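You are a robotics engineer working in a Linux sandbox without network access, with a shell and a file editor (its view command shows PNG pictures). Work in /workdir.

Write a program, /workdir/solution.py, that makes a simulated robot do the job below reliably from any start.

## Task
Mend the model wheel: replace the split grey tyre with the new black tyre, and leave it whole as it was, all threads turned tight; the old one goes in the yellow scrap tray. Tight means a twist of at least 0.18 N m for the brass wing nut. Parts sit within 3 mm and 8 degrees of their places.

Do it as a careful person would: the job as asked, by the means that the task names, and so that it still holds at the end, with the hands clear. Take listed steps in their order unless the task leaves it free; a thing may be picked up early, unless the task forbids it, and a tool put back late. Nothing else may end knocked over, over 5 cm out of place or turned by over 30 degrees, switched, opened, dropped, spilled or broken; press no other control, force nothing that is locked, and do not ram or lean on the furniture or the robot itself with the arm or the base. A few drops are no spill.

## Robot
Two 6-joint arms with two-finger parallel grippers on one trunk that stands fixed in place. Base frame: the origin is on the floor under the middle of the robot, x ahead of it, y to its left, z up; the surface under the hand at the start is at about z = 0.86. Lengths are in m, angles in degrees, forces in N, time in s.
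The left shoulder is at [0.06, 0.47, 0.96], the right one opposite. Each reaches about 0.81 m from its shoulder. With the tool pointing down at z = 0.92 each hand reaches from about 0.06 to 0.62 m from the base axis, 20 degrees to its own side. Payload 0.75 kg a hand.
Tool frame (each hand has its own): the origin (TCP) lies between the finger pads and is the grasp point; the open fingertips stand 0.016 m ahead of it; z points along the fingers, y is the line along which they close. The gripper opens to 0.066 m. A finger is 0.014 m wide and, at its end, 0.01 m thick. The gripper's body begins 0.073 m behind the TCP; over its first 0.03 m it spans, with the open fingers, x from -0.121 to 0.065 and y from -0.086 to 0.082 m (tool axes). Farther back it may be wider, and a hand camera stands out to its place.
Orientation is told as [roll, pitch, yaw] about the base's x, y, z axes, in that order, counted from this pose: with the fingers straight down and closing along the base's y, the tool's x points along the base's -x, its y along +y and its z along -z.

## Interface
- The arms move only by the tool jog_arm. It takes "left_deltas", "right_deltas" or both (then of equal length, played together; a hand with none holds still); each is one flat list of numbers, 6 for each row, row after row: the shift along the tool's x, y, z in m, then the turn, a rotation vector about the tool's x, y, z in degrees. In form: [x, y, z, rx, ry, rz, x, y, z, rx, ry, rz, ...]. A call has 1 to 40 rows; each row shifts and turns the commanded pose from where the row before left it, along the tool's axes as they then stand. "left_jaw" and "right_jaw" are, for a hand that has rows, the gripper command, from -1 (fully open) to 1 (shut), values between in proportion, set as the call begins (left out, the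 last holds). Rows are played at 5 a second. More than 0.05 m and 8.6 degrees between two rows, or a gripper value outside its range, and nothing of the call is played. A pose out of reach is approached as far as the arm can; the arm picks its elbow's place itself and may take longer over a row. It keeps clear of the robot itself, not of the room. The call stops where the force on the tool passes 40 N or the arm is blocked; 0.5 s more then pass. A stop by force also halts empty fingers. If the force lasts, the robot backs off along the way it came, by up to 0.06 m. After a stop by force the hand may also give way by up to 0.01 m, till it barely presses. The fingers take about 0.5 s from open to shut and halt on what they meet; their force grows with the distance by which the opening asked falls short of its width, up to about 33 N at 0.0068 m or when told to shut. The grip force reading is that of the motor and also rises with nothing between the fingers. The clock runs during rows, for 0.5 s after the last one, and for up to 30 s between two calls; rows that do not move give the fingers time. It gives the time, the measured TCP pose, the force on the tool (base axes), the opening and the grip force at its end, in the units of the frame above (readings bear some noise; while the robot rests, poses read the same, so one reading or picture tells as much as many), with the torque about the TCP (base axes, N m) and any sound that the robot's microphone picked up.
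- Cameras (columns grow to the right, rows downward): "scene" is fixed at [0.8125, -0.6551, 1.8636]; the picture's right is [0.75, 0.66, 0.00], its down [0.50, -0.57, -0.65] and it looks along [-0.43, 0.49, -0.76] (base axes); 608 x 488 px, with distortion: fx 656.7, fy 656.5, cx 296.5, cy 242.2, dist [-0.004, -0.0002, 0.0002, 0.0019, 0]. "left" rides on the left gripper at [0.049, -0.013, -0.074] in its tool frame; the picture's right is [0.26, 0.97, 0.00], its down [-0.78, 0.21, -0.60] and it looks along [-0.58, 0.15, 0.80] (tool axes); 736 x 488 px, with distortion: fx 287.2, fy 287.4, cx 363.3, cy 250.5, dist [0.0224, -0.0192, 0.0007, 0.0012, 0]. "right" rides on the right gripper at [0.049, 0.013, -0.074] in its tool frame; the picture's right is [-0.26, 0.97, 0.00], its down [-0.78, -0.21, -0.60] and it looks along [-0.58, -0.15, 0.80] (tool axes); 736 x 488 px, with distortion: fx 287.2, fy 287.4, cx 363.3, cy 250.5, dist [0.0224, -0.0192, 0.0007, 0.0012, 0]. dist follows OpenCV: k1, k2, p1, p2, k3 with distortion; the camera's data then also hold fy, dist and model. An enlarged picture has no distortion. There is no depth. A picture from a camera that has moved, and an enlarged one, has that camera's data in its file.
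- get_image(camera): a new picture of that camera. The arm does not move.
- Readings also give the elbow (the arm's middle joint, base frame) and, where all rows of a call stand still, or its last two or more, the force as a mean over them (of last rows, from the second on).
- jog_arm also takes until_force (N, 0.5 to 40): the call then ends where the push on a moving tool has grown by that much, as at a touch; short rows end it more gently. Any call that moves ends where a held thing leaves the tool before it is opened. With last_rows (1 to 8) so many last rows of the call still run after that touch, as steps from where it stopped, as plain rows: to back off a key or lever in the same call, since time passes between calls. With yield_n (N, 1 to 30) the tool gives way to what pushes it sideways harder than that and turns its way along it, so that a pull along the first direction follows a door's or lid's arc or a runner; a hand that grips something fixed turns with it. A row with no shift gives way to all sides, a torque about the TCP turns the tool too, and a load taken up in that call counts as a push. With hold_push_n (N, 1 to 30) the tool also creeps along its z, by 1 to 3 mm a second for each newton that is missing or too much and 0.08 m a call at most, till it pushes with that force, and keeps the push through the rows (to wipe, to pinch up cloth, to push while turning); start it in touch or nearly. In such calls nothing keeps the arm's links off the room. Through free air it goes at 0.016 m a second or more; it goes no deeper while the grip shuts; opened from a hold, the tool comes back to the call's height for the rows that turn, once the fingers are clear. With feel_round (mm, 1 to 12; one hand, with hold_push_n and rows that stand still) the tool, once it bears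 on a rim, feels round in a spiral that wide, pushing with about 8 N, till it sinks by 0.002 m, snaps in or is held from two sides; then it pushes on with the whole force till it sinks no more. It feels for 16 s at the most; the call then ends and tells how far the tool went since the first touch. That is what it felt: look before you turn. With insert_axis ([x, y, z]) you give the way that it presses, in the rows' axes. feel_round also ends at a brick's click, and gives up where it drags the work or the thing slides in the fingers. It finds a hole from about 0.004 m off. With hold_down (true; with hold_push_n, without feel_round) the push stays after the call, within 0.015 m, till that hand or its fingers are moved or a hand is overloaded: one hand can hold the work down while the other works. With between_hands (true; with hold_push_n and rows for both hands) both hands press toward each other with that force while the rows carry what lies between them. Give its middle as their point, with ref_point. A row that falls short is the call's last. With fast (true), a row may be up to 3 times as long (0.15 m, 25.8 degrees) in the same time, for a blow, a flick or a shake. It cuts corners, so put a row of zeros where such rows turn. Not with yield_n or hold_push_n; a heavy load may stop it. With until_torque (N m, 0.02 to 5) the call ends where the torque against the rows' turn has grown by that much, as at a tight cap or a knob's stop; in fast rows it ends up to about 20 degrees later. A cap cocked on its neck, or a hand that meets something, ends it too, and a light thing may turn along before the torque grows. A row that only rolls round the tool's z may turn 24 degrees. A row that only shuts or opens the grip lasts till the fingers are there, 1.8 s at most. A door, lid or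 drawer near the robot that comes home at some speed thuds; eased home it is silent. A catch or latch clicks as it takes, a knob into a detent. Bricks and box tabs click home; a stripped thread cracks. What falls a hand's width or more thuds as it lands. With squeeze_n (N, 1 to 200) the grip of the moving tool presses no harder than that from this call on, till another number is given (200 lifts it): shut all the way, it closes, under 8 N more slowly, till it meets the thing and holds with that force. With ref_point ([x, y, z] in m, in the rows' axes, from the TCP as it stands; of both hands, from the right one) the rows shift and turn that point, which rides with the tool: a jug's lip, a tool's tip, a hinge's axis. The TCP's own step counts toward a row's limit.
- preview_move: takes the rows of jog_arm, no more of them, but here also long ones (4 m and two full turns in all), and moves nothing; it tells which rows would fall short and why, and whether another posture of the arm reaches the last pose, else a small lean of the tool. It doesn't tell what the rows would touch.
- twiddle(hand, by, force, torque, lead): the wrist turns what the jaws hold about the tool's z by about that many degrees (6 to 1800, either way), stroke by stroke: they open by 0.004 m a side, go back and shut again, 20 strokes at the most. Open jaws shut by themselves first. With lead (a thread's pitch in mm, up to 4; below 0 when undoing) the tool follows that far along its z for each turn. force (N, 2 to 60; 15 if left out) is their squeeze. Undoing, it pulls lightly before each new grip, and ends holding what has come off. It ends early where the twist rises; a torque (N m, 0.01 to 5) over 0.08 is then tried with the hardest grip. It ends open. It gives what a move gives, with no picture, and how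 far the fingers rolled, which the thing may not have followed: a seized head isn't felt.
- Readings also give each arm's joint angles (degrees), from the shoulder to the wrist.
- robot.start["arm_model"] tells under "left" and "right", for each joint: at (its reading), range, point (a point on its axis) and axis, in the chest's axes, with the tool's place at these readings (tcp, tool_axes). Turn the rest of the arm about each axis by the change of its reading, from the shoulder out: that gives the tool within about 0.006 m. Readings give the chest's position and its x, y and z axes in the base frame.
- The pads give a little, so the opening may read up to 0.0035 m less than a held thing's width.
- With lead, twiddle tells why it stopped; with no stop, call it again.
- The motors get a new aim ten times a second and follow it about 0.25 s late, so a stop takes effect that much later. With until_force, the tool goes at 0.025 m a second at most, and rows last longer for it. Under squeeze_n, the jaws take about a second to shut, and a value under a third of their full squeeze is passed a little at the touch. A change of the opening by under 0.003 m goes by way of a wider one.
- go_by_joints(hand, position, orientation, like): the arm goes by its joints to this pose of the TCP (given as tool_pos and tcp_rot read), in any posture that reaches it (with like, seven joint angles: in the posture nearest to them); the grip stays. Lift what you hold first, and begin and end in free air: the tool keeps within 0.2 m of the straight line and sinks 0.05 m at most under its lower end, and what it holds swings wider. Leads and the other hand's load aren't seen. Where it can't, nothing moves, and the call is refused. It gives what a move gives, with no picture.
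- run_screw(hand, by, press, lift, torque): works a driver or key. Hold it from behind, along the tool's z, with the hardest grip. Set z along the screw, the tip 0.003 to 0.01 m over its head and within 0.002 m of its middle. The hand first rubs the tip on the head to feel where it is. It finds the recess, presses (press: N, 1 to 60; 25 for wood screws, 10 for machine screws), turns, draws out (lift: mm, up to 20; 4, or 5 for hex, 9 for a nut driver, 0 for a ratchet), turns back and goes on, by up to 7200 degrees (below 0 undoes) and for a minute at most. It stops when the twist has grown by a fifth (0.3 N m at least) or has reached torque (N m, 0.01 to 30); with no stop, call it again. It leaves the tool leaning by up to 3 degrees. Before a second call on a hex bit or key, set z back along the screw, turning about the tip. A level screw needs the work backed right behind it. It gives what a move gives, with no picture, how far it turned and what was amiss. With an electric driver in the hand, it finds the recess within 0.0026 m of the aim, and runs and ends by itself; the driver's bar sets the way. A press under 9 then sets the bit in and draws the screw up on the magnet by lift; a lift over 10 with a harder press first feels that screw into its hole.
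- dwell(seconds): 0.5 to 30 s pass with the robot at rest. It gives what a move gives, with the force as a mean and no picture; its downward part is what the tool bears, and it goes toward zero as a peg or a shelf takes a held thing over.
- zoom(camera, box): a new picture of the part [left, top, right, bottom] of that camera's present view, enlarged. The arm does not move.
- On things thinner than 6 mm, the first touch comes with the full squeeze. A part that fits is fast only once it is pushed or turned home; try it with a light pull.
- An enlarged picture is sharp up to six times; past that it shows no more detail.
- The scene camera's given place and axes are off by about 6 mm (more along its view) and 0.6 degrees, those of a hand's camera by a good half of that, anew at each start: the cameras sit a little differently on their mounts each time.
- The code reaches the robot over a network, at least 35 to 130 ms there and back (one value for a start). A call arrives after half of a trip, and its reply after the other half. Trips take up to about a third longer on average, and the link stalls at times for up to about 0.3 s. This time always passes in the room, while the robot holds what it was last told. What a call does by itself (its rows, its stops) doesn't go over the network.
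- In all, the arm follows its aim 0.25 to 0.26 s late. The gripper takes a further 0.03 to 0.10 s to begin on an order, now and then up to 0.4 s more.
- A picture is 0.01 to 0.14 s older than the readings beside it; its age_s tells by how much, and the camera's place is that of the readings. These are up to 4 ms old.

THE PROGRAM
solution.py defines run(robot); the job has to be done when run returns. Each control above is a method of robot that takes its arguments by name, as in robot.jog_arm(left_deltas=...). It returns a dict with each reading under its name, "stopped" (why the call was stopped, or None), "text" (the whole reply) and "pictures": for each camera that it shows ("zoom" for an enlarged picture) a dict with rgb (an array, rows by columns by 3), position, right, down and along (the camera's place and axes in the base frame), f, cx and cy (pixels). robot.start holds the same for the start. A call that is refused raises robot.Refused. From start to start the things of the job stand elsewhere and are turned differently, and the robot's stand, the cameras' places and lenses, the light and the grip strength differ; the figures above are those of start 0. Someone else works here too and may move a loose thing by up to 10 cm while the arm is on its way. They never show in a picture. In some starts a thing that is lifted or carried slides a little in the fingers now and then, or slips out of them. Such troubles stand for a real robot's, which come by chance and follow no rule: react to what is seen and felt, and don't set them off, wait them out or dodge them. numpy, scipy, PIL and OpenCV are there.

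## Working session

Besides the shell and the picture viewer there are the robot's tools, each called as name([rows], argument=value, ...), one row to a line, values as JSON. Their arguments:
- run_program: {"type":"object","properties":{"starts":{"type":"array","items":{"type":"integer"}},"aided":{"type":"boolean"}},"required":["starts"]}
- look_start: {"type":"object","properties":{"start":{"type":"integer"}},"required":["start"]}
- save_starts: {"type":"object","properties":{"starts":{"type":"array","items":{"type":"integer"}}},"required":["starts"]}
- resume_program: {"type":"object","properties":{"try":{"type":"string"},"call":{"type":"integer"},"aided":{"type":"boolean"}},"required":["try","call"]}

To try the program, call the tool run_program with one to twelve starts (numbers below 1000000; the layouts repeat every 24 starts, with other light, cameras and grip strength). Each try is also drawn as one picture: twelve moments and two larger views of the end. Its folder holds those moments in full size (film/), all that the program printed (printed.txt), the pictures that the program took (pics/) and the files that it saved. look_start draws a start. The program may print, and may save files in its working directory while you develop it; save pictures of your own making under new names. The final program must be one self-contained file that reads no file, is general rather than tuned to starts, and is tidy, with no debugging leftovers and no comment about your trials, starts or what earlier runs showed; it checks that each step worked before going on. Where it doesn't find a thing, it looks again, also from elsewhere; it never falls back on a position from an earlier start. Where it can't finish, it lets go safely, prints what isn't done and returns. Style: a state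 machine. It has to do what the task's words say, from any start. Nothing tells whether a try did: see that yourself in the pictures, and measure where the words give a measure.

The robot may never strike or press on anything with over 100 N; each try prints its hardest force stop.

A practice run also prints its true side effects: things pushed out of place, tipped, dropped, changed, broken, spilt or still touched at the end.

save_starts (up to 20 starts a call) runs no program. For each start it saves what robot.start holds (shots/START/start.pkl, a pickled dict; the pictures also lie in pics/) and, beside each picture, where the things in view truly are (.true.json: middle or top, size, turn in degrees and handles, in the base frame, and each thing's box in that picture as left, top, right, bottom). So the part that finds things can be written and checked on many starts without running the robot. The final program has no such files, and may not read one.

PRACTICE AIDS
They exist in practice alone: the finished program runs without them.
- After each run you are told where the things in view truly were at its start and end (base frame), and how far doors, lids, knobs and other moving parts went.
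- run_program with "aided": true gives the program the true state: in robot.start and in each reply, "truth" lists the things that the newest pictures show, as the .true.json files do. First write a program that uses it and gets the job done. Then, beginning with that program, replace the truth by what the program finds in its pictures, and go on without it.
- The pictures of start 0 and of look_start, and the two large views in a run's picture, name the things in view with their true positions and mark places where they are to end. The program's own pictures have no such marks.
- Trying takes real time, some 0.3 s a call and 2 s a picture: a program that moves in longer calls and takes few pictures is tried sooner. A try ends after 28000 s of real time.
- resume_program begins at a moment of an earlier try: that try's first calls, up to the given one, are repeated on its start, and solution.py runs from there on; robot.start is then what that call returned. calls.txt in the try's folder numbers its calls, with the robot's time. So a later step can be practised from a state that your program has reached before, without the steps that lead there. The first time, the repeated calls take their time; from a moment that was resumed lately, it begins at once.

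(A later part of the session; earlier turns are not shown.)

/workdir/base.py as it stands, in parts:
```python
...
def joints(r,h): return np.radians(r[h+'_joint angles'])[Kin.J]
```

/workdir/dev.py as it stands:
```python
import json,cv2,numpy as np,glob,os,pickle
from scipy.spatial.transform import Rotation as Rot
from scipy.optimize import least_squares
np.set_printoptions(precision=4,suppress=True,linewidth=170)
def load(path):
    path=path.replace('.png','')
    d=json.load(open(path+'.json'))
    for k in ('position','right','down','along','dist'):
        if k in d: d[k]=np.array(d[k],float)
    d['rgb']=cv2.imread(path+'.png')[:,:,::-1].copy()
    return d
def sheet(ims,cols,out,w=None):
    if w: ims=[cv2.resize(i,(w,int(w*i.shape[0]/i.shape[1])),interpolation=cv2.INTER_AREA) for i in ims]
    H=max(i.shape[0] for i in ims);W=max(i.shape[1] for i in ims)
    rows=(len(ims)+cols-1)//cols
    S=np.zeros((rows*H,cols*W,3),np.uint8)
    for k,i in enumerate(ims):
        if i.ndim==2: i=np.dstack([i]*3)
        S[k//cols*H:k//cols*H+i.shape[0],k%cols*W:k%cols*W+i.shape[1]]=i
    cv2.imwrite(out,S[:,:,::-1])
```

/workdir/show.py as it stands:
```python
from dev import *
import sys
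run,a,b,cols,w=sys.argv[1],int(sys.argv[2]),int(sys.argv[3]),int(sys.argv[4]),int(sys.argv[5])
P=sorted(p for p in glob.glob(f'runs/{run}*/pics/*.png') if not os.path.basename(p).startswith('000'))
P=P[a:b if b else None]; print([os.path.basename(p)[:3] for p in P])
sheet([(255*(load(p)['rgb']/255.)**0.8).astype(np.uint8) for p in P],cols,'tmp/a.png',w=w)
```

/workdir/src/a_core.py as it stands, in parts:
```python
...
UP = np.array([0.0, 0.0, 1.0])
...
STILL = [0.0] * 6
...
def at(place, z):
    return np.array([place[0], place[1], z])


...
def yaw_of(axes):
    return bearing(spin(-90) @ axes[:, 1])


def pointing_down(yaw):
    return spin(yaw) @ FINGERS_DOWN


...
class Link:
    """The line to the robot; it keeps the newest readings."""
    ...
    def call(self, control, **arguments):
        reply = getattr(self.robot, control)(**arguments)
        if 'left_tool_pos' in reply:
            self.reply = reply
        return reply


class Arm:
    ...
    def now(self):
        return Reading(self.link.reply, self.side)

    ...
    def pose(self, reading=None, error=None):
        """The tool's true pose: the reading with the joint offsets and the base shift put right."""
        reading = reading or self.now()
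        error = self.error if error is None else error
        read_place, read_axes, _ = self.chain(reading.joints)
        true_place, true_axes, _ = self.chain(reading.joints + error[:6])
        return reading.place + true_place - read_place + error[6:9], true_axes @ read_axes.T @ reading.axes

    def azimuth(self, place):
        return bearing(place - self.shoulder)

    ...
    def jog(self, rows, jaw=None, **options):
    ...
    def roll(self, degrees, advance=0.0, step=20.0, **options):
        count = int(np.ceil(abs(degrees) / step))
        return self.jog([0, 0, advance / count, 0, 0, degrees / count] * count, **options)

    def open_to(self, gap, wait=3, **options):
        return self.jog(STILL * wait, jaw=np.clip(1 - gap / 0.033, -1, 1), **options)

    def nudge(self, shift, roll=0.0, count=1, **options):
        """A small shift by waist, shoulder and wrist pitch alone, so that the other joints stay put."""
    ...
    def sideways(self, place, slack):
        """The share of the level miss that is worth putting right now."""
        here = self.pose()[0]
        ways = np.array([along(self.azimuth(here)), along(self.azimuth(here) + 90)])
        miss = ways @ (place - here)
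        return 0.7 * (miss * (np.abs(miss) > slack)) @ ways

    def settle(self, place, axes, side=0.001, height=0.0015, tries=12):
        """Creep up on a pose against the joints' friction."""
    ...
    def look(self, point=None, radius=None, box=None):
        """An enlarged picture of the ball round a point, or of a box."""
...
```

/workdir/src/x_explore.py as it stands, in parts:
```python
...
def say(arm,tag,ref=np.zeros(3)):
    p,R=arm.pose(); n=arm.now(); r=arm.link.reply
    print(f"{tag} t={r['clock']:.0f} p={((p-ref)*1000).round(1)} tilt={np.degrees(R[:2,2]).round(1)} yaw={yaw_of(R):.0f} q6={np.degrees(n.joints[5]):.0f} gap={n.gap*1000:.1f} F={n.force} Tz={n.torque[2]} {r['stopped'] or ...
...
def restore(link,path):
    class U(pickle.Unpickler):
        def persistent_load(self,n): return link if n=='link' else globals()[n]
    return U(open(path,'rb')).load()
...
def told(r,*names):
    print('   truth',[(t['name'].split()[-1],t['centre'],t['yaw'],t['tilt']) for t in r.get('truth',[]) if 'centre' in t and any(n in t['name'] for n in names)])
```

run_program(starts=[4], aided=true)

```text
start 4: the program ran to its end; ended at 255 s after 226 calls; force stops 0; side effects: cw nut is still touched; picture: runs/020_start4/film.png
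truly, at the start (base frame, m): new black tyre middle [0.332, -0.074, 0.872], turned 77.0 degrees; red bead ring middle [0.4, -0.07, 0.922], turned -90.0 degrees; brass wing nut middle [0.4, -0.07, 0.935], turned -90.0 degrees; split grey tyre middle [0.4, -0.07, 0.906], turned -90.0 degrees; yellow scrap tray top [0.403, 0.079, 0.864], turned -65.0 degrees; yellow scrap tray middle [0.403, 0.079, 0.872], turned -65.0 degrees; failed grey print with shifted layers middle [0.556, -0.169, 0.867], turned 164.0 degrees; right catch of the spare battery middle [0.596, -0.05, 0.919], slid to -0.0 (shut 0.0, open 0.003); battery charger plug middle [0.65, 0.148, 0.96], turned 0.0 degrees; battery charger cord middle [0.625, 0.09, 0.874]; spare drill battery middle [0.63, -0.05, 0.918], turned 0.0 degrees; battery charger middle [0.63, -0.07, 0.884], turned 0.0 degrees
truly, at the end (base frame, m): new black tyre middle [0.332, -0.074, 0.872], turned 77.0 degrees; red bead ring middle [0.401, -0.07, 0.922], turned -59.0 degrees; brass wing nut middle [0.4, -0.069, 0.955], turned 65.0 degrees; split grey tyre middle [0.4, -0.07, 0.906], turned -59.0 degrees; yellow scrap tray top [0.403, 0.079, 0.864], turned -65.0 degrees; silver wheel rim middle [0.4, -0.07, 0.911], turned -56.0 degrees; yellow scrap tray middle [0.403, 0.079, 0.872], turned -65.0 degrees; right catch of the spare battery middle [0.596, -0.05, 0.919], slid to -0.0 (shut 0.0, open 0.003); failed grey print with shifted layers middle [0.556, -0.169, 0.867], turned 164.0 degrees; spare drill battery middle [0.63, -0.05, 0.918], turned 0.0 degrees; battery charger middle [0.63, -0.07, 0.884], turned 0.0 degrees; battery charger cord middle [0.625, 0.09, 0.874]; battery charger plug middle [0.65, 0.148, 0.96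], turned 0.0 degrees; wooden backing block middle [0.65, -0.29, 0.879], turned 94.0 degrees; failed green print with shifted layers middle [0.765, -0.008, 0.864], turned 90.0 degrees; failed purple print with shifted layers middle [0.776, 0.038, 0.866], turned 127.0 degrees
truly, parts that move: right catch of the spare battery slides from 0 (shut) to 3 (open) mm: -0 at the start, -0 to -0 on the way, -0 at the end
 -0.07, 0.912], -56.0, 1)]
back True t=169 p=[ -0.6  -0.1 949.1] tilt=[0.5 0.4] yaw=-90 q6=142 gap=45.8 F=[0.8 0.5 1.8] Tz=0.01  
  turned t=173 p=[  0.3  -0.3 949.2] tilt=[0.3 0.2] yaw=89 q6=-38 gap=11.8 F=[-0.9 -0.7  4.6] Tz=-0.06  
   truth [('nut', [0.4, -0.07, 0.938], -117.0, 0), ('rim', [0.4, -0.07, 0.912], -56.0, 0)]
back True t=181 p=[ -0.1  -0.5 949. ] tilt=[ 0.2 -0. ] yaw=-90 q6=142 gap=46.2 F=[5.7 7.1 0.4] Tz=-0.02  
  turned t=185 p=[ -0.3   0.1 951.8] tilt=[0.6 0.4] yaw=89 q6=-38 gap=12.2 F=[6.2 6.6 0.4] Tz=-0.02  
   truth [('nut', [0.4, -0.069, 0.939], 64.0, 1), ('rim', [0.4, -0.07, 0.912], -55.0, 1)]
back False t=198 p=[  0.7  -0.  947.1] tilt=[0.5 0.2] yaw=-90 q6=142 gap=46.1 F=[ 1.8  3.9 -1. ] Tz=-0.02  
  turned t=204 p=[ -0.1  -0.2 948.5] tilt=[0.5 0.2] yaw=89 q6=-38 gap=12.1 F=[-1.7 -2.4 -1.7] Tz=-0.04  
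   truth [('nut', [0.4, -0.07, 0.94], -116.0, 1), ('rim', [0.4, -0.07, 0.912], -55.0, 1)]
back True t=208 p=[ -0.4  -0.  950.7] tilt=[0.4 0.3] yaw=-90 q6=141 gap=46.1 F=[ 3.1  3.6 -0.5] Tz=-0.03  
  turned t=212 p=[ -0.2   0.1 951.6] tilt=[0.5 0.4] yaw=89 q6=-38 gap=12.0 F=[0.8 0.5 0.2] Tz=0.0  
   truth [('nut', [0.4, -0.07, 0.94], 64.0, 1), ('rim', [0.4, -0.07, 0.912], -55.0, 0)]
back False t=226 p=[ -0.6  -0.  950.3] tilt=[0.4 0.1] yaw=-90 q6=142 gap=46.0 F=[6.7 7.5 0.1] Tz=-0.01  
  turned t=230 p=[ -0.5  -0.2 952.7] tilt=[0.7 0.3] yaw=89 q6=-37 gap=11.8 F=[ 1.9  1.7 -0.1] Tz=-0.04  
   truth [('nut', [0.399, -0.07, 0.94], -116.0, 1), ('rim', [0.4, -0.07, 0.912], -55.0, 1)]
back False t=243 p=[  0.2   0.5 952. ] tilt=[0.6 0.4] yaw=-90 q6=142 gap=46.1 F=[5.6 8.1 0.5] Tz=-0.02  
  turned t=248 p=[ -0.4  -0.3 953.7] tilt=[0.5 0.5] yaw=90 q6=-38 gap=12.2 F=[-0.5 -1.7  0.2] Tz=0.0  
   truth [('nut', [0.4, -0.07, 0.942], 65.0, 2), ('rim', [0.4, -0.07, 0.912], -56.0, 0)]
up t=250 p=[ -0.6  -0.2 954.6] tilt=[0.5 0.4] yaw=90 q6=-38 gap=12.2 F=[ 4.6  5.  -1.2] Tz=0.01  
up t=250 p=[  0.4   0.6 957. ] tilt=[0.9 0.9] yaw=90 q6=-38 gap=12.2 F=[ 5.9  8.1 -0.5] Tz=-0.02  
up t=251 p=[  0.1   0.5 960. ] tilt=[1.1 1.1] yaw=90 q6=-38 gap=12.2 F=[ 5.2  6.2 -0.3] Tz=0.02  
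up t=252 p=[ -1.1  -0.8 960. ] tilt=[0.8 0.8] yaw=90 q6=-38 gap=12.2 F=[ 1.3  1.8 -2.3] Tz=0.01  
up t=253 p=[ -1.   -0.6 964.4] tilt=[1.1 1.2] yaw=90 q6=-38 gap=12.2 F=[ 4.   5.1 -0.6] Tz=-0.05  
up t=254 p=[ -0.1   0.5 967. ] tilt=[1.5 1.6] yaw=90 q6=-38 gap=12.2 F=[ 3.7  3.4 -0.6] Tz=0.0  
   truth [('nut', [0.4, -0.069, 0.955], 65.0, 3), ('rim', [0.4, -0.07, 0.911], -56.0, 0)]
```

```bash
cd /workdir && cut -c1-130 runs/020_start4/printed.txt | sed -n '5,40p'; python show.py 020 4 0 4 450
```

```text
cal rms 0.44 [12, 13, 13, 12] [-1.01 -0.61 -0.37  3.51 -0.05 -1.98] [-0.8 -2.6 -3.1  4.6 -4.1  0.6] [ 0.17  0.12 -0.1 ]
above t=44 p=[ -0.5  -0.4 964.5] tilt=[-0.6 -0.6] yaw=-90 q6=142 gap=45.9 F=[-1.4 -2.4  0.3] Tz=0.01  
back True t=47 p=[  0.1  -0.3 945.1] tilt=[-0.1 -0.4] yaw=-90 q6=142 gap=46.1 F=[7.3 8.4 0.8] Tz=-0.02  
   t=52 p=[  0.2  -0.6 945.6] tilt=[ 0.  -0.3] yaw=-86 q6=138 gap=13.0 F=[ 1.8  0.7 -2.4] Tz=-0.09  
   t=53 p=[  0.3  -0.6 945.6] tilt=[ 0.  -0.3] yaw=-81 q6=132 gap=13.0 F=[ 0.9 -0.8 -2.1] Tz=-0.02  
   t=54 p=[  0.3  -0.7 945.7] tilt=[ 0.1 -0.3] yaw=-75 q6=127 gap=13.0 F=[ 1.9  0.7 -3.1] Tz=-0.01  
   t=54 p=[  0.3  -0.7 945.7] tilt=[ 0.  -0.3] yaw=-70 q6=122 gap=13.0 F=[ 4.9  4.1 -0.7] Tz=0.05  
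   t=55 p=[  0.4  -0.7 945.7] tilt=[ 0.1 -0.3] yaw=-65 q6=117 gap=13.0 F=[3.2 3.3 0.5] Tz=0.07  
   t=56 p=[  0.4  -0.8 945.8] tilt=[ 0.1 -0.3] yaw=-60 q6=112 gap=13.0 F=[ 2.9  4.4 -0.6] Tz=0.04  
   t=57 p=[  0.5  -0.8 945.9] tilt=[ 0.1 -0.2] yaw=-55 q6=107 gap=13.0 F=[ 2.9  3.4 -0.1] Tz=0.02  
   t=58 p=[  0.5  -1.1 946.3] tilt=[ 0.1 -0.3] yaw=-50 q6=102 gap=13.0 F=[ 4.4  5.3 -0.6] Tz=-0.03  
   t=58 p=[  0.5  -1.  946.4] tilt=[ 0.1 -0.2] yaw=-46 q6=98 gap=13.0 F=[5.4 6.  0. ] Tz=-0.09  
   t=59 p=[  0.6  -1.  946.5] tilt=[ 0.2 -0.2] yaw=-41 q6=93 gap=13.0 F=[5.3 6.8 0.5] Tz=-0.06  
   t=60 p=[  0.6  -1.  946.5] tilt=[ 0.2 -0.1] yaw=-36 q6=87 gap=13.0 F=[5.1 5.9 0.3] Tz=-0.08  
   t=61 p=[  0.7  -1.  946.6] tilt=[ 0.1 -0.1] yaw=-31 q6=82 gap=13.0 F=[ 5.7  6.4 -0.1] Tz=-0.11  
  turned t=62 p=[  0.2  -0.5 947.2] tilt=[ 0.1 -0.1] yaw=89 q6=-37 gap=13.0 F=[3.  3.4 1.5] Tz=-0.02  
   truth [('nut', [0.4, -0.071, 0.936], 88.0, 2), ('rim', [0.4, -0.071, 0.912], -56.0, 2)]
back True t=71 p=[ -0.4  -0.3 945.8] tilt=[ 0.1 -0.1] yaw=-90 q6=142 gap=46.0 F=[-5.2 -6.5 -1.9] Tz=0.01  
  turned t=75 p=[  0.4   0.1 946.3] tilt=[0.2 0.1] yaw=89 q6=-38 gap=12.7 F=[-1.5 -1.   1.6] Tz=-0.04  
   truth [('nut', [0.4, -0.07, 0.935], -96.0, 0), ('rim', [0.4, -0.07, 0.912], -55.0, 0)]
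back False t=88 p=[  0.8   0.4 948.2] tilt=[0.4 0.3] yaw=-90 q6=142 gap=45.8 F=[-0.6 -2.   0.6] Tz=0.01  
  turned t=92 p=[  0.4   0.7 946.4] tilt=[0.3 0.1] yaw=89 q6=-38 gap=12.4 F=[-3.7 -1.9  1.6] Tz=-0.06  
   truth [('nut', [0.4, -0.07, 0.936], 68.0, 0), ('rim', [0.4, -0.07, 0.912], -55.0, 0)]
back False t=106 p=[ -0.   -0.5 944.4] tilt=[-0.  -0.2] yaw=-90 q6=142 gap=46.0 F=[-2.8 -3.   0.8] Tz=0.02  
  turned t=111 p=[  0.5   0.4 944.5] tilt=[-0.  -0.2] yaw=90 q6=-38 gap=12.1 F=[1.2 1.8 4.8] Tz=-0.02  
   truth [('nut', [0.4, -0.07, 0.936], -113.0, 0), ('rim', [0.4, -0.07, 0.912], -55.0, 0)]
back True t=121 p=[  0.2  -0.3 947.7] tilt=[ 0.1 -0.1] yaw=-90 q6=142 gap=46.2 F=[ 2.8  2.3 -2.6] Tz=-0.01  
  turned t=125 p=[  0.1  -0.  949. ] tilt=[0.2 0.1] yaw=89 q6=-38 gap=11.9 F=[ 4.5  5.5 -1.1] Tz=-0.04  
   truth [('nut', [0.4, -0.07, 0.937], 66.0, 0), ('rim', [0.4, -0.07, 0.912], -55.0, 0)]
back False t=138 p=[  0.2   0.3 947.1] tilt=[ 0.3 -0.1] yaw=-90 q6=142 gap=45.8 F=[ 4.2  4.8 -0.8] Tz=0.01  
  turned t=142 p=[ -0.3  -0.5 949.4] tilt=[0.3 0. ] yaw=89 q6=-38 gap=11.9 F=[ 1.9  0.6 -1. ] Tz=-0.02  
   truth [('nut', [0.4, -0.07, 0.937], -115.0, 1), ('rim', [0.4, -0.07, 0.912], -55.0, 1)]
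back False t=155 p=[  0.5  -0.6 950.2] tilt=[0.4 0.2] yaw=-90 q6=142 gap=46.1 F=[7.1 8.1 0.5] Tz=0.0  
  turned t=160 p=[ -0.4  -0.7 951.2] tilt=[0.5 0. ] yaw=90 q6=-38 gap=12.1 F=[ 1.  -0.4  0.7] Tz=-0.03  
   truth [('nut', [0.4, -0.071, 0.938], 64.0, 1), ('rim', [0.4, -0.07, 0.912], -56.0, 1)]
back True t=169 p=[ -0.6  -0.1 949.1] tilt=[0.5 0.4] yaw=-90 q6=142 gap=45.8 F=[0.8 0.5 1.8] Tz=0.01  
['037', '040', '058', '106', '111', '160', '164', '202', '206', '246', '250', '258']
```

View /workdir/tmp/a.png

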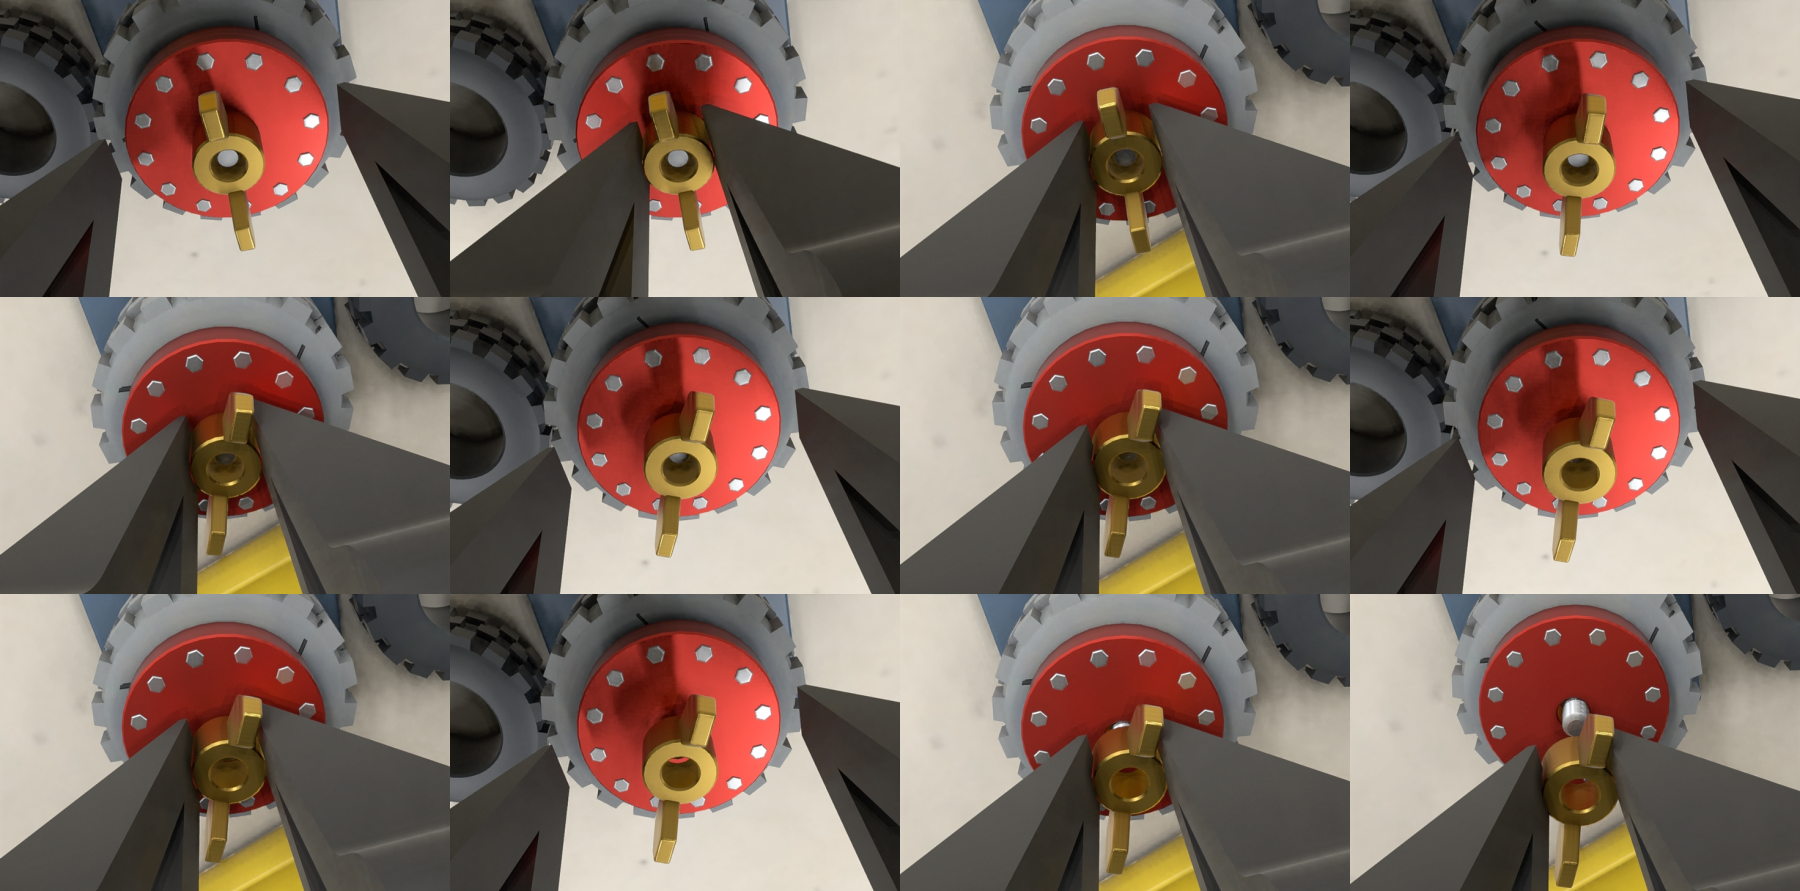

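```bash
cd /workdir && cat > body.py <<'EOF'

def run(robot):
    link=Link(robot); a,o,W,T,obs=restore(link,'/workdir/runs/020_start4/state.pkl')
    W0=at(W,0); az=a.azimuth(W); D=pointing_down(90)
    def short(tag):
        p=(a.pose()[0]-W0)*1000; return f"({p[0]:.1f} {p[1]:.1f} {p[2]:.1f} F{a.now().force[2]:.0f})"
    for off in [(0,0),(1,0),(0,1.5),(-2,0),(0,-2.5),(3,0)]:
        X=W+np.r_[off,0]/1000; print('OFF',off)
        a.settle(at(X,0.959),D,0.0005,0.002); out=[short('')]
        for k in range(16):
            a.nudge(a.sideways(X,0.0003)-UP*0.0018); out.append(short(''))
            if a.now().force[2]>6: break
        print(' '.join(out[-6:])); a.look(at(W,0.935),0.025); told(link.reply,'nut','rim')
        a.roll(200); say(a,' cw',W0); z=a.pose()[0][2]; a.look(at(W,0.935),0.025); told(link.reply,'nut','rim')
        for k in range(16):
            a.nudge(UP*0.002)
            if a.pose()[0][2]>z+0.0025: break
        print(' pulled',short('')); a.look(at(W,0.935),0.025); told(link.reply,'nut','rim')
        for k in range(16):
            if a.pose()[0][2]<z+0.0012: break
            a.nudge(a.sideways(W,0.0003)-UP*0.002)
        a.roll(-260)
        for k in range(12):
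            a.nudge(a.sideways(W,0.0003)+UP*0.003)
            if a.pose()[0][2]>0.959: break
        a.roll(60); a.look(at(W,0.935),0.025); print(' off again',short('')); told(link.reply,'nut','rim')
EOF
cat src/a_core.py src/x_explore.py body.py > solution.py
```

```text
(no output)
```

resume_program(try="020_start4", call=226, aided=true)

```text
start 4: the program ran to its end; ended at 560 s after 364 calls; force stops 0; side effects: cw rim tipped; cw nut is still touched; picture: runs/021_start4/film.png
truly, at the start (base frame, m): new black tyre middle [0.332, -0.074, 0.872], turned 77.0 degrees; red bead ring middle [0.4, -0.07, 0.922], turned -90.0 degrees; brass wing nut middle [0.4, -0.07, 0.935], turned -90.0 degrees; split grey tyre middle [0.4, -0.07, 0.906], turned -90.0 degrees; yellow scrap tray top [0.403, 0.079, 0.864], turned -65.0 degrees; yellow scrap tray middle [0.403, 0.079, 0.872], turned -65.0 degrees; failed grey print with shifted layers middle [0.556, -0.169, 0.867], turned 164.0 degrees; right catch of the spare battery middle [0.596, -0.05, 0.919], slid to -0.0 (shut 0.0, open 0.003); battery charger plug middle [0.65, 0.148, 0.96], turned 0.0 degrees; battery charger cord middle [0.625, 0.09, 0.874]; spare drill battery middle [0.63, -0.05, 0.918], turned 0.0 degrees; battery charger middle [0.63, -0.07, 0.884], turned 0.0 degrees
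truly, at the end (base frame, m): new black tyre middle [0.332, -0.074, 0.872], turned 77.0 degrees; red bead ring middle [0.453, -0.161, 0.864], turned 92.0 degrees; brass wing nut middle [0.399, -0.071, 0.943], turned 67.0 degrees; split grey tyre middle [0.453, -0.188, 0.888], turned 14.0 degrees; yellow scrap tray top [0.403, 0.079, 0.864], turned -65.0 degrees; silver wheel rim middle [0.452, -0.185, 0.885], turned 11.0 degrees; yellow scrap tray middle [0.403, 0.079, 0.872], turned -65.0 degrees; right catch of the spare battery middle [0.596, -0.05, 0.919], slid to -0.0 (shut 0.0, open 0.003); failed grey print with shifted layers middle [0.556, -0.169, 0.867], turned 164.0 degrees; spare drill battery middle [0.63, -0.05, 0.918], turned 0.0 degrees; battery charger middle [0.63, -0.07, 0.884], turned 0.0 degrees; battery charger cord middle [0.625, 0.09, 0.874]; battery charger plug middle [0.65, 0.148, 0.96], turned 0.0 degrees; wooden backing block middle [0.65, -0.29, 0.879], turned 94.0 degrees; failed green print with shifted layers middle [0.765, -0.008, 0.864], turned 90.0 degrees; failed purple print with shifted layers middle [0.776, 0.038, 0.866], turned 127.0 degrees
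truly, parts that move: right catch of the spare battery slides from 0 (shut) to 3 (open) mm: -0 at the start, -0 to -0 on the way, -0 at the end
0, 2)]
 off again (-0.9 0.5 962.3 F0)
   truth [('nut', [0.399, -0.07, 0.952], 67.0, 0), ('rim', [0.4, -0.07, 0.911], -56.0, 0)]
OFF (0, 1.5)
(-0.3 1.3 958.7 F0) (0.3 1.6 957.5 F2) (0.3 0.4 950.9 F-3) (0.4 0.6 950.9 F1) (0.5 0.6 950.8 F3) (0.6 0.7 950.8 F6)
   truth [('nut', [0.4, -0.07, 0.94], 67.0, 0), ('rim', [0.4, -0.07, 0.912], -57.0, 0)]
 cw t=360 p=[  1.3   1.2 950.7] tilt=[-0.7 -0.9] yaw=-109 q6=161 gap=12.1 F=[-3.5 -4.7  3.8] Tz=0.1  
   truth [('nut', [0.401, -0.069, 0.94], -132.0, 2), ('rim', [0.4, -0.069, 0.912], -61.0, 2)]
 pulled (0.7 1.3 955.1 F-4)
   truth [('nut', [0.401, -0.069, 0.945], -133.0, 2), ('rim', [0.4, -0.069, 0.917], -62.0, 2)]
 off again (-0.2 0.2 963.6 F-1)
   truth [('nut', [0.4, -0.07, 0.954], 67.0, 1), ('rim', [0.4, -0.07, 0.911], -57.0, 0)]
OFF (-2, 0)
(-3.6 -0.6 953.1 F-2) (-1.7 1.4 952.6 F2) (-1.7 1.4 952.4 F1) (-2.1 0.9 951.7 F1) (-2.0 0.9 951.7 F3) (-2.0 0.9 951.6 F9)
   truth [('nut', [0.397, -0.07, 0.941], 67.0, 1), ('rim', [0.4, -0.07, 0.911], -57.0, 0)]
 cw t=409 p=[ -3.7   2.6 951.4] tilt=[-1.6 -1.4] yaw=-109 q6=161 gap=12.1 F=[1.3 3.7 8.5] Tz=-0.01  
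   truth [('nut', [0.396, -0.067, 0.941], -132.0, 4), ('rim', [0.4, -0.07, 0.911], -57.0, 0)]
 pulled (-2.9 -0.5 957.2 F1)
   truth [('nut', [0.397, -0.07, 0.948], -132.0, 3)]
 off again (-0.7 1.2 962.7 F-0)
   truth [('nut', [0.399, -0.069, 0.954], -143.0, 1), ('rim', [0.4, -0.07, 0.911], -56.0, 0)]
OFF (0, -2.5)
(-0.3 -2.0 953.6 F-2) (-0.3 -2.0 953.5 F0) (-0.1 -2.0 951.7 F1) (0.2 -1.9 950.1 F-0) (0.3 -1.9 950.1 F1) (0.3 -1.9 950.1 F4)
   truth [('nut', [0.4, -0.072, 0.941], 65.0, 2), ('rim', [0.4, -0.071, 0.912], -58.0, 2)]
 cw t=467 p=[  0.   -0.  949.1] tilt=[-0.7 -0.7] yaw=-110 q6=161 gap=12.1 F=[0.6 0.7 3.9] Tz=0.02  
   truth [('nut', [0.4, -0.07, 0.94], -132.0, 0), ('rim', [0.4, -0.07, 0.912], -64.0, 0)]
 pulled (-1.4 -3.5 954.6 F-4)
   truth [('nut', [0.399, -0.074, 0.951], -132.0, 6)]
 off again (1.2 -0.9 961.6 F-0)
   truth [('nut', [0.401, -0.071, 0.953], 67.0, 1)]
OFF (3, 0)
(3.6 0.4 939.3 F2) (3.6 0.8 938.2 F3) (2.8 -0.4 933.8 F0) (2.9 -0.4 933.7 F1) (3.2 0.0 933.4 F1) (3.7 0.6 931.9 F1)
   truth [('nut', [0.403, -0.07, 0.923], 66.0, 3)]
 cw t=529 p=[  2.8  -0.1 927.2] tilt=[-1.8 -2. ] yaw=-110 q6=162 gap=12.1 F=[1.4 1.7 0.5] Tz=-0.02  
   truth [('nut', [0.402, -0.07, 0.918], -134.0, 2)]
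 pulled (2.7 -0.3 932.5 F1)
   truth [('nut', [0.402, -0.07, 0.925], -133.0, 1)]
 off again (-0.5 -0.6 950.9 F-3)
   truth [('nut', [0.399, -0.071, 0.943], 67.0, 2)]
```

```bash
cd /workdir && cut -c1-150 runs/021_start4/printed.txt | head -32
```

```text
OFF (0, 0)
(0.4 0.9 955.7 F2) (0.4 0.8 954.0 F0) (0.4 -0.1 951.8 F-1) (0.4 -0.1 951.8 F4) (0.5 0.2 951.7 F5) (0.5 0.1 951.7 F7)
   truth [('nut', [0.4, -0.07, 0.94], 65.0, 0), ('rim', [0.4, -0.07, 0.911], -56.0, 0)]
 cw t=268 p=[  0.5   0.8 951. ] tilt=[-0.9 -0.9] yaw=-109 q6=161 gap=12.1 F=[-0.1  0.   6.1] Tz=0.05  
   truth [('nut', [0.4, -0.069, 0.94], -132.0, 1), ('rim', [0.4, -0.07, 0.912], -61.0, 1)]
 pulled (-0.1 -0.8 955.3 F0)
   truth [('nut', [0.4, -0.071, 0.945], -133.0, 1), ('rim', [0.4, -0.07, 0.916], -61.0, 1)]
 off again (-0.8 1.2 961.8 F-1)
   truth [('nut', [0.399, -0.069, 0.951], 67.0, 1)]
OFF (1, 0)
(0.4 -1.1 954.7 F-1) (0.8 -0.9 951.6 F-1) (0.9 -0.9 951.5 F2) (1.1 -0.5 951.4 F2) (1.2 0.3 951.5 F5) (1.3 0.8 951.5 F7)
   truth [('nut', [0.401, -0.07, 0.941], 67.0, 1), ('rim', [0.4, -0.07, 0.912], -57.0, 1)]
 cw t=314 p=[  1.9   1.1 950.8] tilt=[-0.8 -0.7] yaw=-110 q6=161 gap=12.1 F=[-0.8 -2.6  8.3] Tz=0.02  
   truth [('nut', [0.401, -0.069, 0.94], -132.0, 2), ('rim', [0.401, -0.069, 0.912], -58.0, 2)]
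 pulled (1.3 1.0 954.8 F1)
   truth [('nut', [0.401, -0.069, 0.945], -132.0, 2), ('rim', [0.401, -0.069, 0.916], -58.0, 2)]
 off again (-0.9 0.5 962.3 F0)
   truth [('nut', [0.399, -0.07, 0.952], 67.0, 0), ('rim', [0.4, -0.07, 0.911], -56.0, 0)]
OFF (0, 1.5)
(-0.3 1.3 958.7 F0) (0.3 1.6 957.5 F2) (0.3 0.4 950.9 F-3) (0.4 0.6 950.9 F1) (0.5 0.6 950.8 F3) (0.6 0.7 950.8 F6)
   truth [('nut', [0.4, -0.07, 0.94], 67.0, 0), ('rim', [0.4, -0.07, 0.912], -57.0, 0)]
 cw t=360 p=[  1.3   1.2 950.7] tilt=[-0.7 -0.9] yaw=-109 q6=161 gap=12.1 F=[-3.5 -4.7  3.8] Tz=0.1  
   truth [('nut', [0.401, -0.069, 0.94], -132.0, 2), ('rim', [0.4, -0.069, 0.912], -61.0, 2)]
 pulled (0.7 1.3 955.1 F-4)
   truth [('nut', [0.401, -0.069, 0.945], -133.0, 2), ('rim', [0.4, -0.069, 0.917], -62.0, 2)]
 off again (-0.2 0.2 963.6 F-1)
   truth [('nut', [0.4, -0.07, 0.954], 67.0, 1), ('rim', [0.4, -0.07, 0.911], -57.0, 0)]
OFF (-2, 0)
(-3.6 -0.6 953.1 F-2) (-1.7 1.4 952.6 F2) (-1.7 1.4 952.4 F1) (-2.1 0.9 951.7 F1) (-2.0 0.9 951.7 F3) (-2.0 0.9 951.6 F9)
   truth [('nut', [0.397, -0.07, 0.941], 67.0, 1), ('rim', [0.4, -0.07, 0.911], -57.0, 0)]
 cw t=409 p=[ -3.7   2.6 951.4] tilt=[-1.6 -1.4] yaw=-109 q6=161 gap=12.1 F=[1.3 3.7 8.5] Tz=-0.01  
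   truth [('nut', [0.396, -0.067, 0.941], -132.0, 4), ('rim', [0.4, -0.07, 0.911], -57.0, 0)]
```

```bash
cd /workdir && cat > body.py <<'EOF'

def run(robot):
    link=Link(robot); a,o,W,T,obs=restore(link,'/workdir/runs/020_start4/state.pkl')
    W0=at(W,0); az=a.azimuth(W); D=pointing_down(90)
    a.settle(at(W,0.959),D,0.0005,0.002)
    for k in range(16):
        a.nudge(a.sideways(W,0.0003)-UP*0.0018)
        if a.now().force[2]>5: break
    for k in range(14):
        r=a.roll(180,until_torque=0.12,step=10); say(a,'cw',W0)
        if r['stopped']: print(r['text']); break
        a.open_to(0.046); a.roll(-180); a.settle(at(W,0.950-0.0005*k),D,0.001,0.0015,6); a.open_to(0,4)
    a.look(at(W,0.935),0.025); told(link.reply,'nut','rim')
    pickle.dump(0,open('x.pkl','wb'))
EOF
cat src/a_core.py src/x_explore.py body.py > solution.py
```

```text
(no output)
```

resume_program(try="020_start4", call=226, aided=true)

```text
start 4: the program ran to its end; ended at 430 s after 116 calls; force stops 0; side effects: cw nut is still touched; picture: runs/022_start4/film.png
truly, at the start (base frame, m): new black tyre middle [0.332, -0.074, 0.872], turned 77.0 degrees; red bead ring middle [0.4, -0.07, 0.922], turned -90.0 degrees; brass wing nut middle [0.4, -0.07, 0.935], turned -90.0 degrees; split grey tyre middle [0.4, -0.07, 0.906], turned -90.0 degrees; yellow scrap tray top [0.403, 0.079, 0.864], turned -65.0 degrees; yellow scrap tray middle [0.403, 0.079, 0.872], turned -65.0 degrees; failed grey print with shifted layers middle [0.556, -0.169, 0.867], turned 164.0 degrees; right catch of the spare battery middle [0.596, -0.05, 0.919], slid to -0.0 (shut 0.0, open 0.003); battery charger plug middle [0.65, 0.148, 0.96], turned 0.0 degrees; battery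 charger cord middle [0.625, 0.09, 0.874]; spare drill battery middle [0.63, -0.05, 0.918], turned 0.0 degrees; battery charger middle [0.63, -0.07, 0.884], turned 0.0 degrees
truly, at the end (base frame, m): new black tyre middle [0.332, -0.074, 0.872], turned 77.0 degrees; red bead ring middle [0.4, -0.069, 0.922], turned 103.0 degrees; brass wing nut middle [0.401, -0.069, 0.935], turned 40.0 degrees; split grey tyre middle [0.4, -0.069, 0.906], turned -62.0 degrees; yellow scrap tray top [0.403, 0.079, 0.864], turned -65.0 degrees; silver wheel rim middle [0.4, -0.069, 0.912], turned -63.0 degrees; yellow scrap tray middle [0.403, 0.079, 0.872], turned -65.0 degrees; failed grey print with shifted layers middle [0.556, -0.169, 0.867], turned 164.0 degrees; spare drill battery middle [0.63, -0.05, 0.918], turned 0.0 degrees; battery charger middle [0.63, -0.07, 0.884], turned 0.0 degrees; battery charger cord middle [0.625, 0.09, 0.874]; battery charger plug middle [0.65, 0.148, 0.96], turned 0.0 degrees; wooden backing block middle [0.65, -0.29, 0.879], turned 94.0 degrees; sanding block middle [0.8, -0.12, 0.875], turned 170.0 degrees
truly, parts that move: right catch of the spare battery slides from 0 (shut) to 3 (open) mm: -0 at the start, -0 to -0 on the way, -0 at the end
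cw t=268 p=[  0.9   0.4 951.1] tilt=[-0.8 -1. ] yaw=-90 q6=141 gap=12.1 F=[-4.4 -5.2  4.3] Tz=0.05  
cw t=282 p=[  0.2  -0.5 950.1] tilt=[0.5 0.3] yaw=-90 q6=141 gap=12.3 F=[1.9 2.9 0. ] Tz=0.05  
cw t=296 p=[  0.5  -0.1 948.3] tilt=[ 0.1 -0. ] yaw=-90 q6=142 gap=12.0 F=[2.6 2.1 3. ] Tz=0.01  
cw t=308 p=[  0.3  -0.5 947.5] tilt=[0.2 0.1] yaw=-89 q6=141 gap=12.0 F=[-1.3 -1.6  0.6] Tz=0.04  
cw t=317 p=[ -0.    0.2 948.2] tilt=[0.3 0.1] yaw=-89 q6=141 gap=12.0 F=[-3.  -4.  -0.9] Tz=0.06  
cw t=330 p=[  0.5  -0.1 946. ] tilt=[ 0.  -0.1] yaw=-90 q6=141 gap=12.0 F=[-1.8 -1.3  2.3] Tz=0.04  
cw t=344 p=[ -0.2  -0.1 950.9] tilt=[0.5 0.2] yaw=-89 q6=141 gap=12.3 F=[3.2 3.3 0.2] Tz=0.03  
cw t=359 p=[  0.3  -0.3 945.1] tilt=[ 0.  -0.1] yaw=-90 q6=141 gap=11.9 F=[-5.3 -4.2 -1. ] Tz=0.06  
cw t=368 p=[  0.1   0.4 944.4] tilt=[ 0.1 -0.1] yaw=-89 q6=141 gap=12.0 F=[1.7 2.5 3.3] Tz=0.03  
cw t=380 p=[ -0.2   0.  945. ] tilt=[ 0.  -0.1] yaw=-90 q6=141 gap=12.3 F=[-1.8 -1.5  1. ] Tz=0.04  
cw t=390 p=[ -0.2   0.1 946.2] tilt=[ 0. -0.] yaw=-90 q6=141 gap=12.3 F=[2.2 2.5 0.5] Tz=0.02  
cw t=404 p=[  0.8   0.1 940.9] tilt=[-0.1 -0.3] yaw=-90 q6=142 gap=39.7 F=[ 3.3  3.7 -0.2] Tz=0.01  
cw t=417 p=[ -0.3  -0.2 946.9] tilt=[ 0.2 -0. ] yaw=-90 q6=141 gap=12.0 F=[2.1 1.8 0.1] Tz=0.04  
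cw t=429 p=[  0.1  -0.2 943.7] tilt=[-0.1 -0.4] yaw=60 q6=-8 gap=12.1 F=[1.2 1.3 2.6] Tz=0.02 stopped in row 4 (right hand): the torque grew by the amount asked; the commanded pose is now the measured one 
clock: 428.8
left_tool_pos: [0.3284, 0.4014, 1.0976]
left_tcp_rot: [-0.6, 0.0, 0.2]
left_ft_force: [0.3, -0.2, 0.3]
left_torque: [-0.01, 0.02, 0.03]
left_finger_gap: 0.066
left_grip_force: 0.1
left_joint angles: [14.0, -15.3, 0.0, 99.1, 0.6, 96.1, 14.2]
left_elbow: [0.0389, 0.4744, 1.2639]
right_tool_pos: [0.4021, -0.0707, 0.9397]
right_tcp_rot: [-3.5, 1.9, 58.8]
right_ft_force: [1.2, 1.3, 2.6]
right_torque: [0.02, 0.11, 0.02]
right_finger_gap: 0.0121
right_grip_force: 33.0
right_joint angles: [50.8, 37.9, 0.0, 56.2, -3.8, 87.4, -7.9]
right_elbow: [0.2046, -0.2911, 1.1599]
right joints allow a turn about the tool's z of: [180.0, -160.0]
chest position: [0.0001, 0.0001, 0.96]
chest axes: [[1.0, 0.0, 0.0001], [0.0, 1.0, 0.0], [-0.0001, 0.0, 1.0]]
stopped in row 4 (right hand): the torque grew by the amount asked; the commanded pose is now the measured one
   truth [('nut', [0.401, -0.069, 0.935], 40.0, 2), ('rim', [0.4, -0.069, 0.912], -63.0, 2)]
```

```bash
cd /workdir && tail -1 runs/022_start4/calls.txt
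```

```text
342 429.9 s zoom
```

```bash
cd /workdir && cat > body.py <<'EOF'

def run(robot):
    link=Link(robot); a,o,W,T,obs=restore(link,'/workdir/runs/020_start4/state.pkl')
    W0=at(W,0)
    for k in range(30):
        r=a.jog([0,0,0,0,0,1.5]*2+STILL*2); n=a.now(); p,R=a.pose()
        extra=[l for l in r['text'].split('\n') if not l.startswith(('left','right','chest','clock'))]
        s=''
        if k%3==0:
            T=a.link.call('zoom',camera='right',box=[300,100,420,200])['truth']; s=[(t['name'][-3:],t['yaw'],t['tilt']) for t in T if t['name'][-3:] in('nut','rim')]
        print(f"{yaw_of(R):.1f} Tz={n.torque[2]} gap={n.gap*1000:.1f}",s,extra or '')
    a.look(at(W,0.935),0.025)
EOF
cat src/a_core.py src/x_explore.py body.py > solution.py
```

```text
(no output)
```

resume_program(try="022_start4", call=342, aided=true)

```text
start 4: the program ran to its end; ended at 471 s after 42 calls; force stops 0; side effects: cw ring is still touched; picture: runs/023_start4/film.png
truly, at the start (base frame, m): new black tyre middle [0.332, -0.074, 0.872], turned 77.0 degrees; red bead ring middle [0.4, -0.07, 0.922], turned -90.0 degrees; brass wing nut middle [0.4, -0.07, 0.935], turned -90.0 degrees; split grey tyre middle [0.4, -0.07, 0.906], turned -90.0 degrees; yellow scrap tray top [0.403, 0.079, 0.864], turned -65.0 degrees; yellow scrap tray middle [0.403, 0.079, 0.872], turned -65.0 degrees; failed grey print with shifted layers middle [0.556, -0.169, 0.867], turned 164.0 degrees; right catch of the spare battery middle [0.596, -0.05, 0.919], slid to -0.0 (shut 0.0, open 0.003); battery charger plug middle [0.65, 0.148, 0.96], turned 0.0 degrees; battery charger cord middle [0.625, 0.09, 0.874]; spare drill battery middle [0.63, -0.05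, 0.918], turned 0.0 degrees; battery charger middle [0.63, -0.07, 0.884], turned 0.0 degrees
truly, at the end (base frame, m): new black tyre middle [0.332, -0.074, 0.872], turned 77.0 degrees; red bead ring middle [0.4, -0.07, 0.922], turned -65.0 degrees; brass wing nut middle [0.4, -0.07, 0.934], turned 41.0 degrees; split grey tyre middle [0.401, -0.069, 0.906], turned -60.0 degrees; yellow scrap tray top [0.403, 0.079, 0.864], turned -65.0 degrees; failed grey print with shifted layers middle [0.556, -0.169, 0.867], turned 164.0 degrees; yellow scrap tray middle [0.403, 0.079, 0.872], turned -65.0 degrees; spare drill battery middle [0.63, -0.05, 0.918], turned 0.0 degrees; battery charger middle [0.63, -0.07, 0.884], turned 0.0 degrees; battery charger cord middle [0.625, 0.09, 0.874]
truly, parts that move: right catch of the spare battery slides from 0 (shut) to 3 (open) mm: -0 at the start, -0 to -0 on the way, -0 at the end
-142.8 Tz=0.19 gap=39.8 [('nut', 36.0, 1), ('rim', -66.0, 1)] 
-145.1 Tz=0.33 gap=39.8  
-147.1 Tz=0.41 gap=39.8  
-149.6 Tz=0.56 gap=39.8 [('nut', 31.0, 1), ('rim', -72.0, 1)] 
-152.2 Tz=0.63 gap=39.8  
-154.6 Tz=0.62 gap=40.1  
-158.4 Tz=0.54 gap=40.3 [('nut', 29.0, 0), ('rim', -73.0, 0)] 
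-162.6 Tz=0.37 gap=40.9  
-166.8 Tz=0.2 gap=40.7  
-170.4 Tz=0.08 gap=39.8 [('nut', 36.0, 0), ('rim', -66.0, 0)] 
-172.4 Tz=0.2 gap=39.8  
-175.0 Tz=0.32 gap=39.7  
-177.4 Tz=0.44 gap=39.5 [('nut', 33.0, 0), ('rim', -70.0, 0)] 
-179.7 Tz=0.53 gap=39.5  
177.8 Tz=0.62 gap=39.7  
175.3 Tz=0.67 gap=39.8 [('nut', 28.0, 1), ('rim', -74.0, 1)] 
172.3 Tz=0.69 gap=39.9  
168.7 Tz=0.64 gap=40.6  
165.3 Tz=0.51 gap=40.4 [('nut', 28.0, 1), ('rim', -74.0, 1)] 
159.1 Tz=0.18 gap=39.7  
157.3 Tz=0.27 gap=39.7  
154.8 Tz=0.37 gap=39.7 [('nut', 33.0, 1), ('rim', -69.0, 1)] 
151.6 Tz=0.4 gap=39.7  
144.7 Tz=0.01 gap=0.1  ['stopped in row 4 (right hand): the held thing left the tool; the commanded pose is now the measured one']
142.0 Tz=0.02 gap=0.1 [('nut', 41.0, 2), ('rim', -61.0, 2)] 
138.9 Tz=0.04 gap=0.1  
135.8 Tz=0.06 gap=0.1  
133.0 Tz=0.01 gap=0.1 [('nut', 41.0, 0), ('rim', -60.0, 0)] 
129.8 Tz=0.02 gap=0.1  
126.8 Tz=0.03 gap=0.1
```

```bash
cd /workdir && cat > body.py <<'EOF'

def run(robot):
    link=Link(robot); a,o,W,T,obs=restore(link,'/workdir/runs/020_start4/state.pkl')
    W0=at(W,0); az=a.azimuth(W); D=pointing_down(90)
    a.settle(at(W,0.959),D,0.0005,0.002)
    for k in range(16):
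        a.nudge(a.sideways(W,0.0003)-UP*0.0018)
        if a.now().force[2]>5: break
    for k in range(14):
        r=a.roll(180,until_torque=0.12,step=10)
        if r['stopped']: print(k); say(a,'cw',W0); break
        a.open_to(0.040); a.roll(-180); a.settle(at(W,max(0.946,0.951-0.0005*k)),D,0.001,0.002,6); a.open_to(0,4)
    if a.now().joints[5]>1.2:
        D=pointing_down(yaw_of(a.pose()[1])+180); a.open_to(0.040); a.roll(-180); a.settle(at(W,0.946),D,0.001,0.002,6); a.open_to(0,4)
    for k in range(26):
        r=a.jog([0,0,0,0,0,1.5]*2+STILL*2); n=a.now(); p,R=a.pose()
        extra=[l for l in r['text'].split('\n') if not l.startswith(('left','right','chest','clock'))]
        s=''
        if k%2==0:
            T=a.link.call('zoom',camera='right',box=[250,80,480,260])['truth']; s=[(t['name'][-3:],t['yaw'],t['tilt']) for t in T if t['name'][-3:] in('nut','rim')]
        print(f"{yaw_of(R):.1f} Tz={n.torque[2]} gap={n.gap*1000:.1f}",s,extra or '')
    a.look(at(W,0.935),0.025)
EOF
cat src/a_core.py src/x_explore.py body.py > solution.py
```

```text
(no output)
```

resume_program(try="020_start4", call=226, aided=true)

```text
start 4: the program ran to its end; ended at 425 s after 111 calls; force stops 0; side effects: cw nut is still touched; picture: runs/024_start4/film.png
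truly, at the start (base frame, m): new black tyre middle [0.332, -0.074, 0.872], turned 77.0 degrees; red bead ring middle [0.4, -0.07, 0.922], turned -90.0 degrees; brass wing nut middle [0.4, -0.07, 0.935], turned -90.0 degrees; split grey tyre middle [0.4, -0.07, 0.906], turned -90.0 degrees; yellow scrap tray top [0.403, 0.079, 0.864], turned -65.0 degrees; yellow scrap tray middle [0.403, 0.079, 0.872], turned -65.0 degrees; failed grey print with shifted layers middle [0.556, -0.169, 0.867], turned 164.0 degrees; right catch of the spare battery middle [0.596, -0.05, 0.919], slid to -0.0 (shut 0.0, open 0.003); battery charger plug middle [0.65, 0.148, 0.96], turned 0.0 degrees; battery charger cord middle [0.625, 0.09, 0.874]; spare drill battery middle [0.63, -0.05, 0.918], turned 0.0 degrees; battery charger middle [0.63, -0.07, 0.884], turned 0.0 degrees
truly, at the end (base frame, m): new black tyre middle [0.332, -0.074, 0.872], turned 77.0 degrees; red bead ring middle [0.4, -0.07, 0.922], turned -69.0 degrees; brass wing nut middle [0.4, -0.07, 0.934], turned 19.0 degrees; split grey tyre middle [0.4, -0.07, 0.906], turned -70.0 degrees; yellow scrap tray top [0.403, 0.079, 0.864], turned -65.0 degrees; silver wheel rim middle [0.4, -0.07, 0.912], turned -68.0 degrees; yellow scrap tray middle [0.403, 0.079, 0.872], turned -65.0 degrees; failed grey print with shifted layers middle [0.556, -0.169, 0.867], turned 164.0 degrees; spare drill battery middle [0.63, -0.05, 0.918], turned 0.0 degrees; battery charger middle [0.63, -0.07, 0.884], turned 0.0 degrees; battery charger cord middle [0.625, 0.09, 0.874]; wooden backing block middle [0.65, -0.29, 0.879], turned 94.0 degrees; sanding block middle [0.8, -0.12, 0.875], turned 170.0 degrees
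truly, parts that move: right catch of the spare battery slides from 0 (shut) to 3 (open) mm: -0 at the start, -0 to -0 on the way, -0 at the end
12
cw t=387 p=[ -0.3  -0.1 947.5] tilt=[ 0.  -0.1] yaw=60 q6=-8 gap=12.3 F=[1.2 1.8 0.1] Tz=-0.02 stopped in row 4 (right hand): the torque grew by the amount asked; the commanded pose is now the measured one 
58.1 Tz=0.1 gap=12.3 [('nut', 39.0, 1), ('rim', -65.0, 1)] 
55.8 Tz=0.13 gap=12.3  
52.8 Tz=0.18 gap=12.3 [('nut', 34.0, 1), ('rim', -67.0, 1)] 
50.3 Tz=0.19 gap=12.3  
47.2 Tz=0.19 gap=12.3 [('nut', 31.0, 0), ('rim', -67.0, 0)] 
44.4 Tz=0.23 gap=12.1  
41.2 Tz=0.19 gap=12.2 [('nut', 29.0, 0), ('rim', -67.0, 0)] 
38.0 Tz=0.15 gap=12.6  
35.0 Tz=0.18 gap=12.7 [('nut', 29.0, 0), ('rim', -67.0, 0)] 
31.5 Tz=0.19 gap=12.8  
28.4 Tz=0.12 gap=12.8 [('nut', 29.0, 0), ('rim', -66.0, 0)] 
25.3 Tz=0.12 gap=12.8  
22.1 Tz=0.05 gap=12.6 [('nut', 30.0, 0), ('rim', -65.0, 0)] 
19.1 Tz=0.01 gap=12.5  
15.8 Tz=0.01 gap=12.2 [('nut', 34.0, 0), ('rim', -61.0, 0)] 
13.0 Tz=-0.01 gap=12.1  
10.0 Tz=0.06 gap=12.1 [('nut', 30.0, 0), ('rim', -65.0, 0)] 
7.4 Tz=0.15 gap=12.1  
4.8 Tz=0.15 gap=12.1 [('nut', 29.0, 0), ('rim', -66.0, 0)] 
1.8 Tz=0.2 gap=12.1  
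-0.7 Tz=0.21 gap=12.2 [('nut', 27.0, 0), ('rim', -67.0, 0)] 
-3.6 Tz=0.2 gap=12.5  
-6.7 Tz=0.18 gap=12.5 [('nut', 26.0, 0), ('rim', -67.0, 0)] 
-9.6 Tz=0.26 gap=12.5  
-12.3 Tz=0.26 gap=12.5 [('nut', 22.0, 0), ('rim', -68.0, 0)] 
-15.4 Tz=0.34 gap=12.5
```

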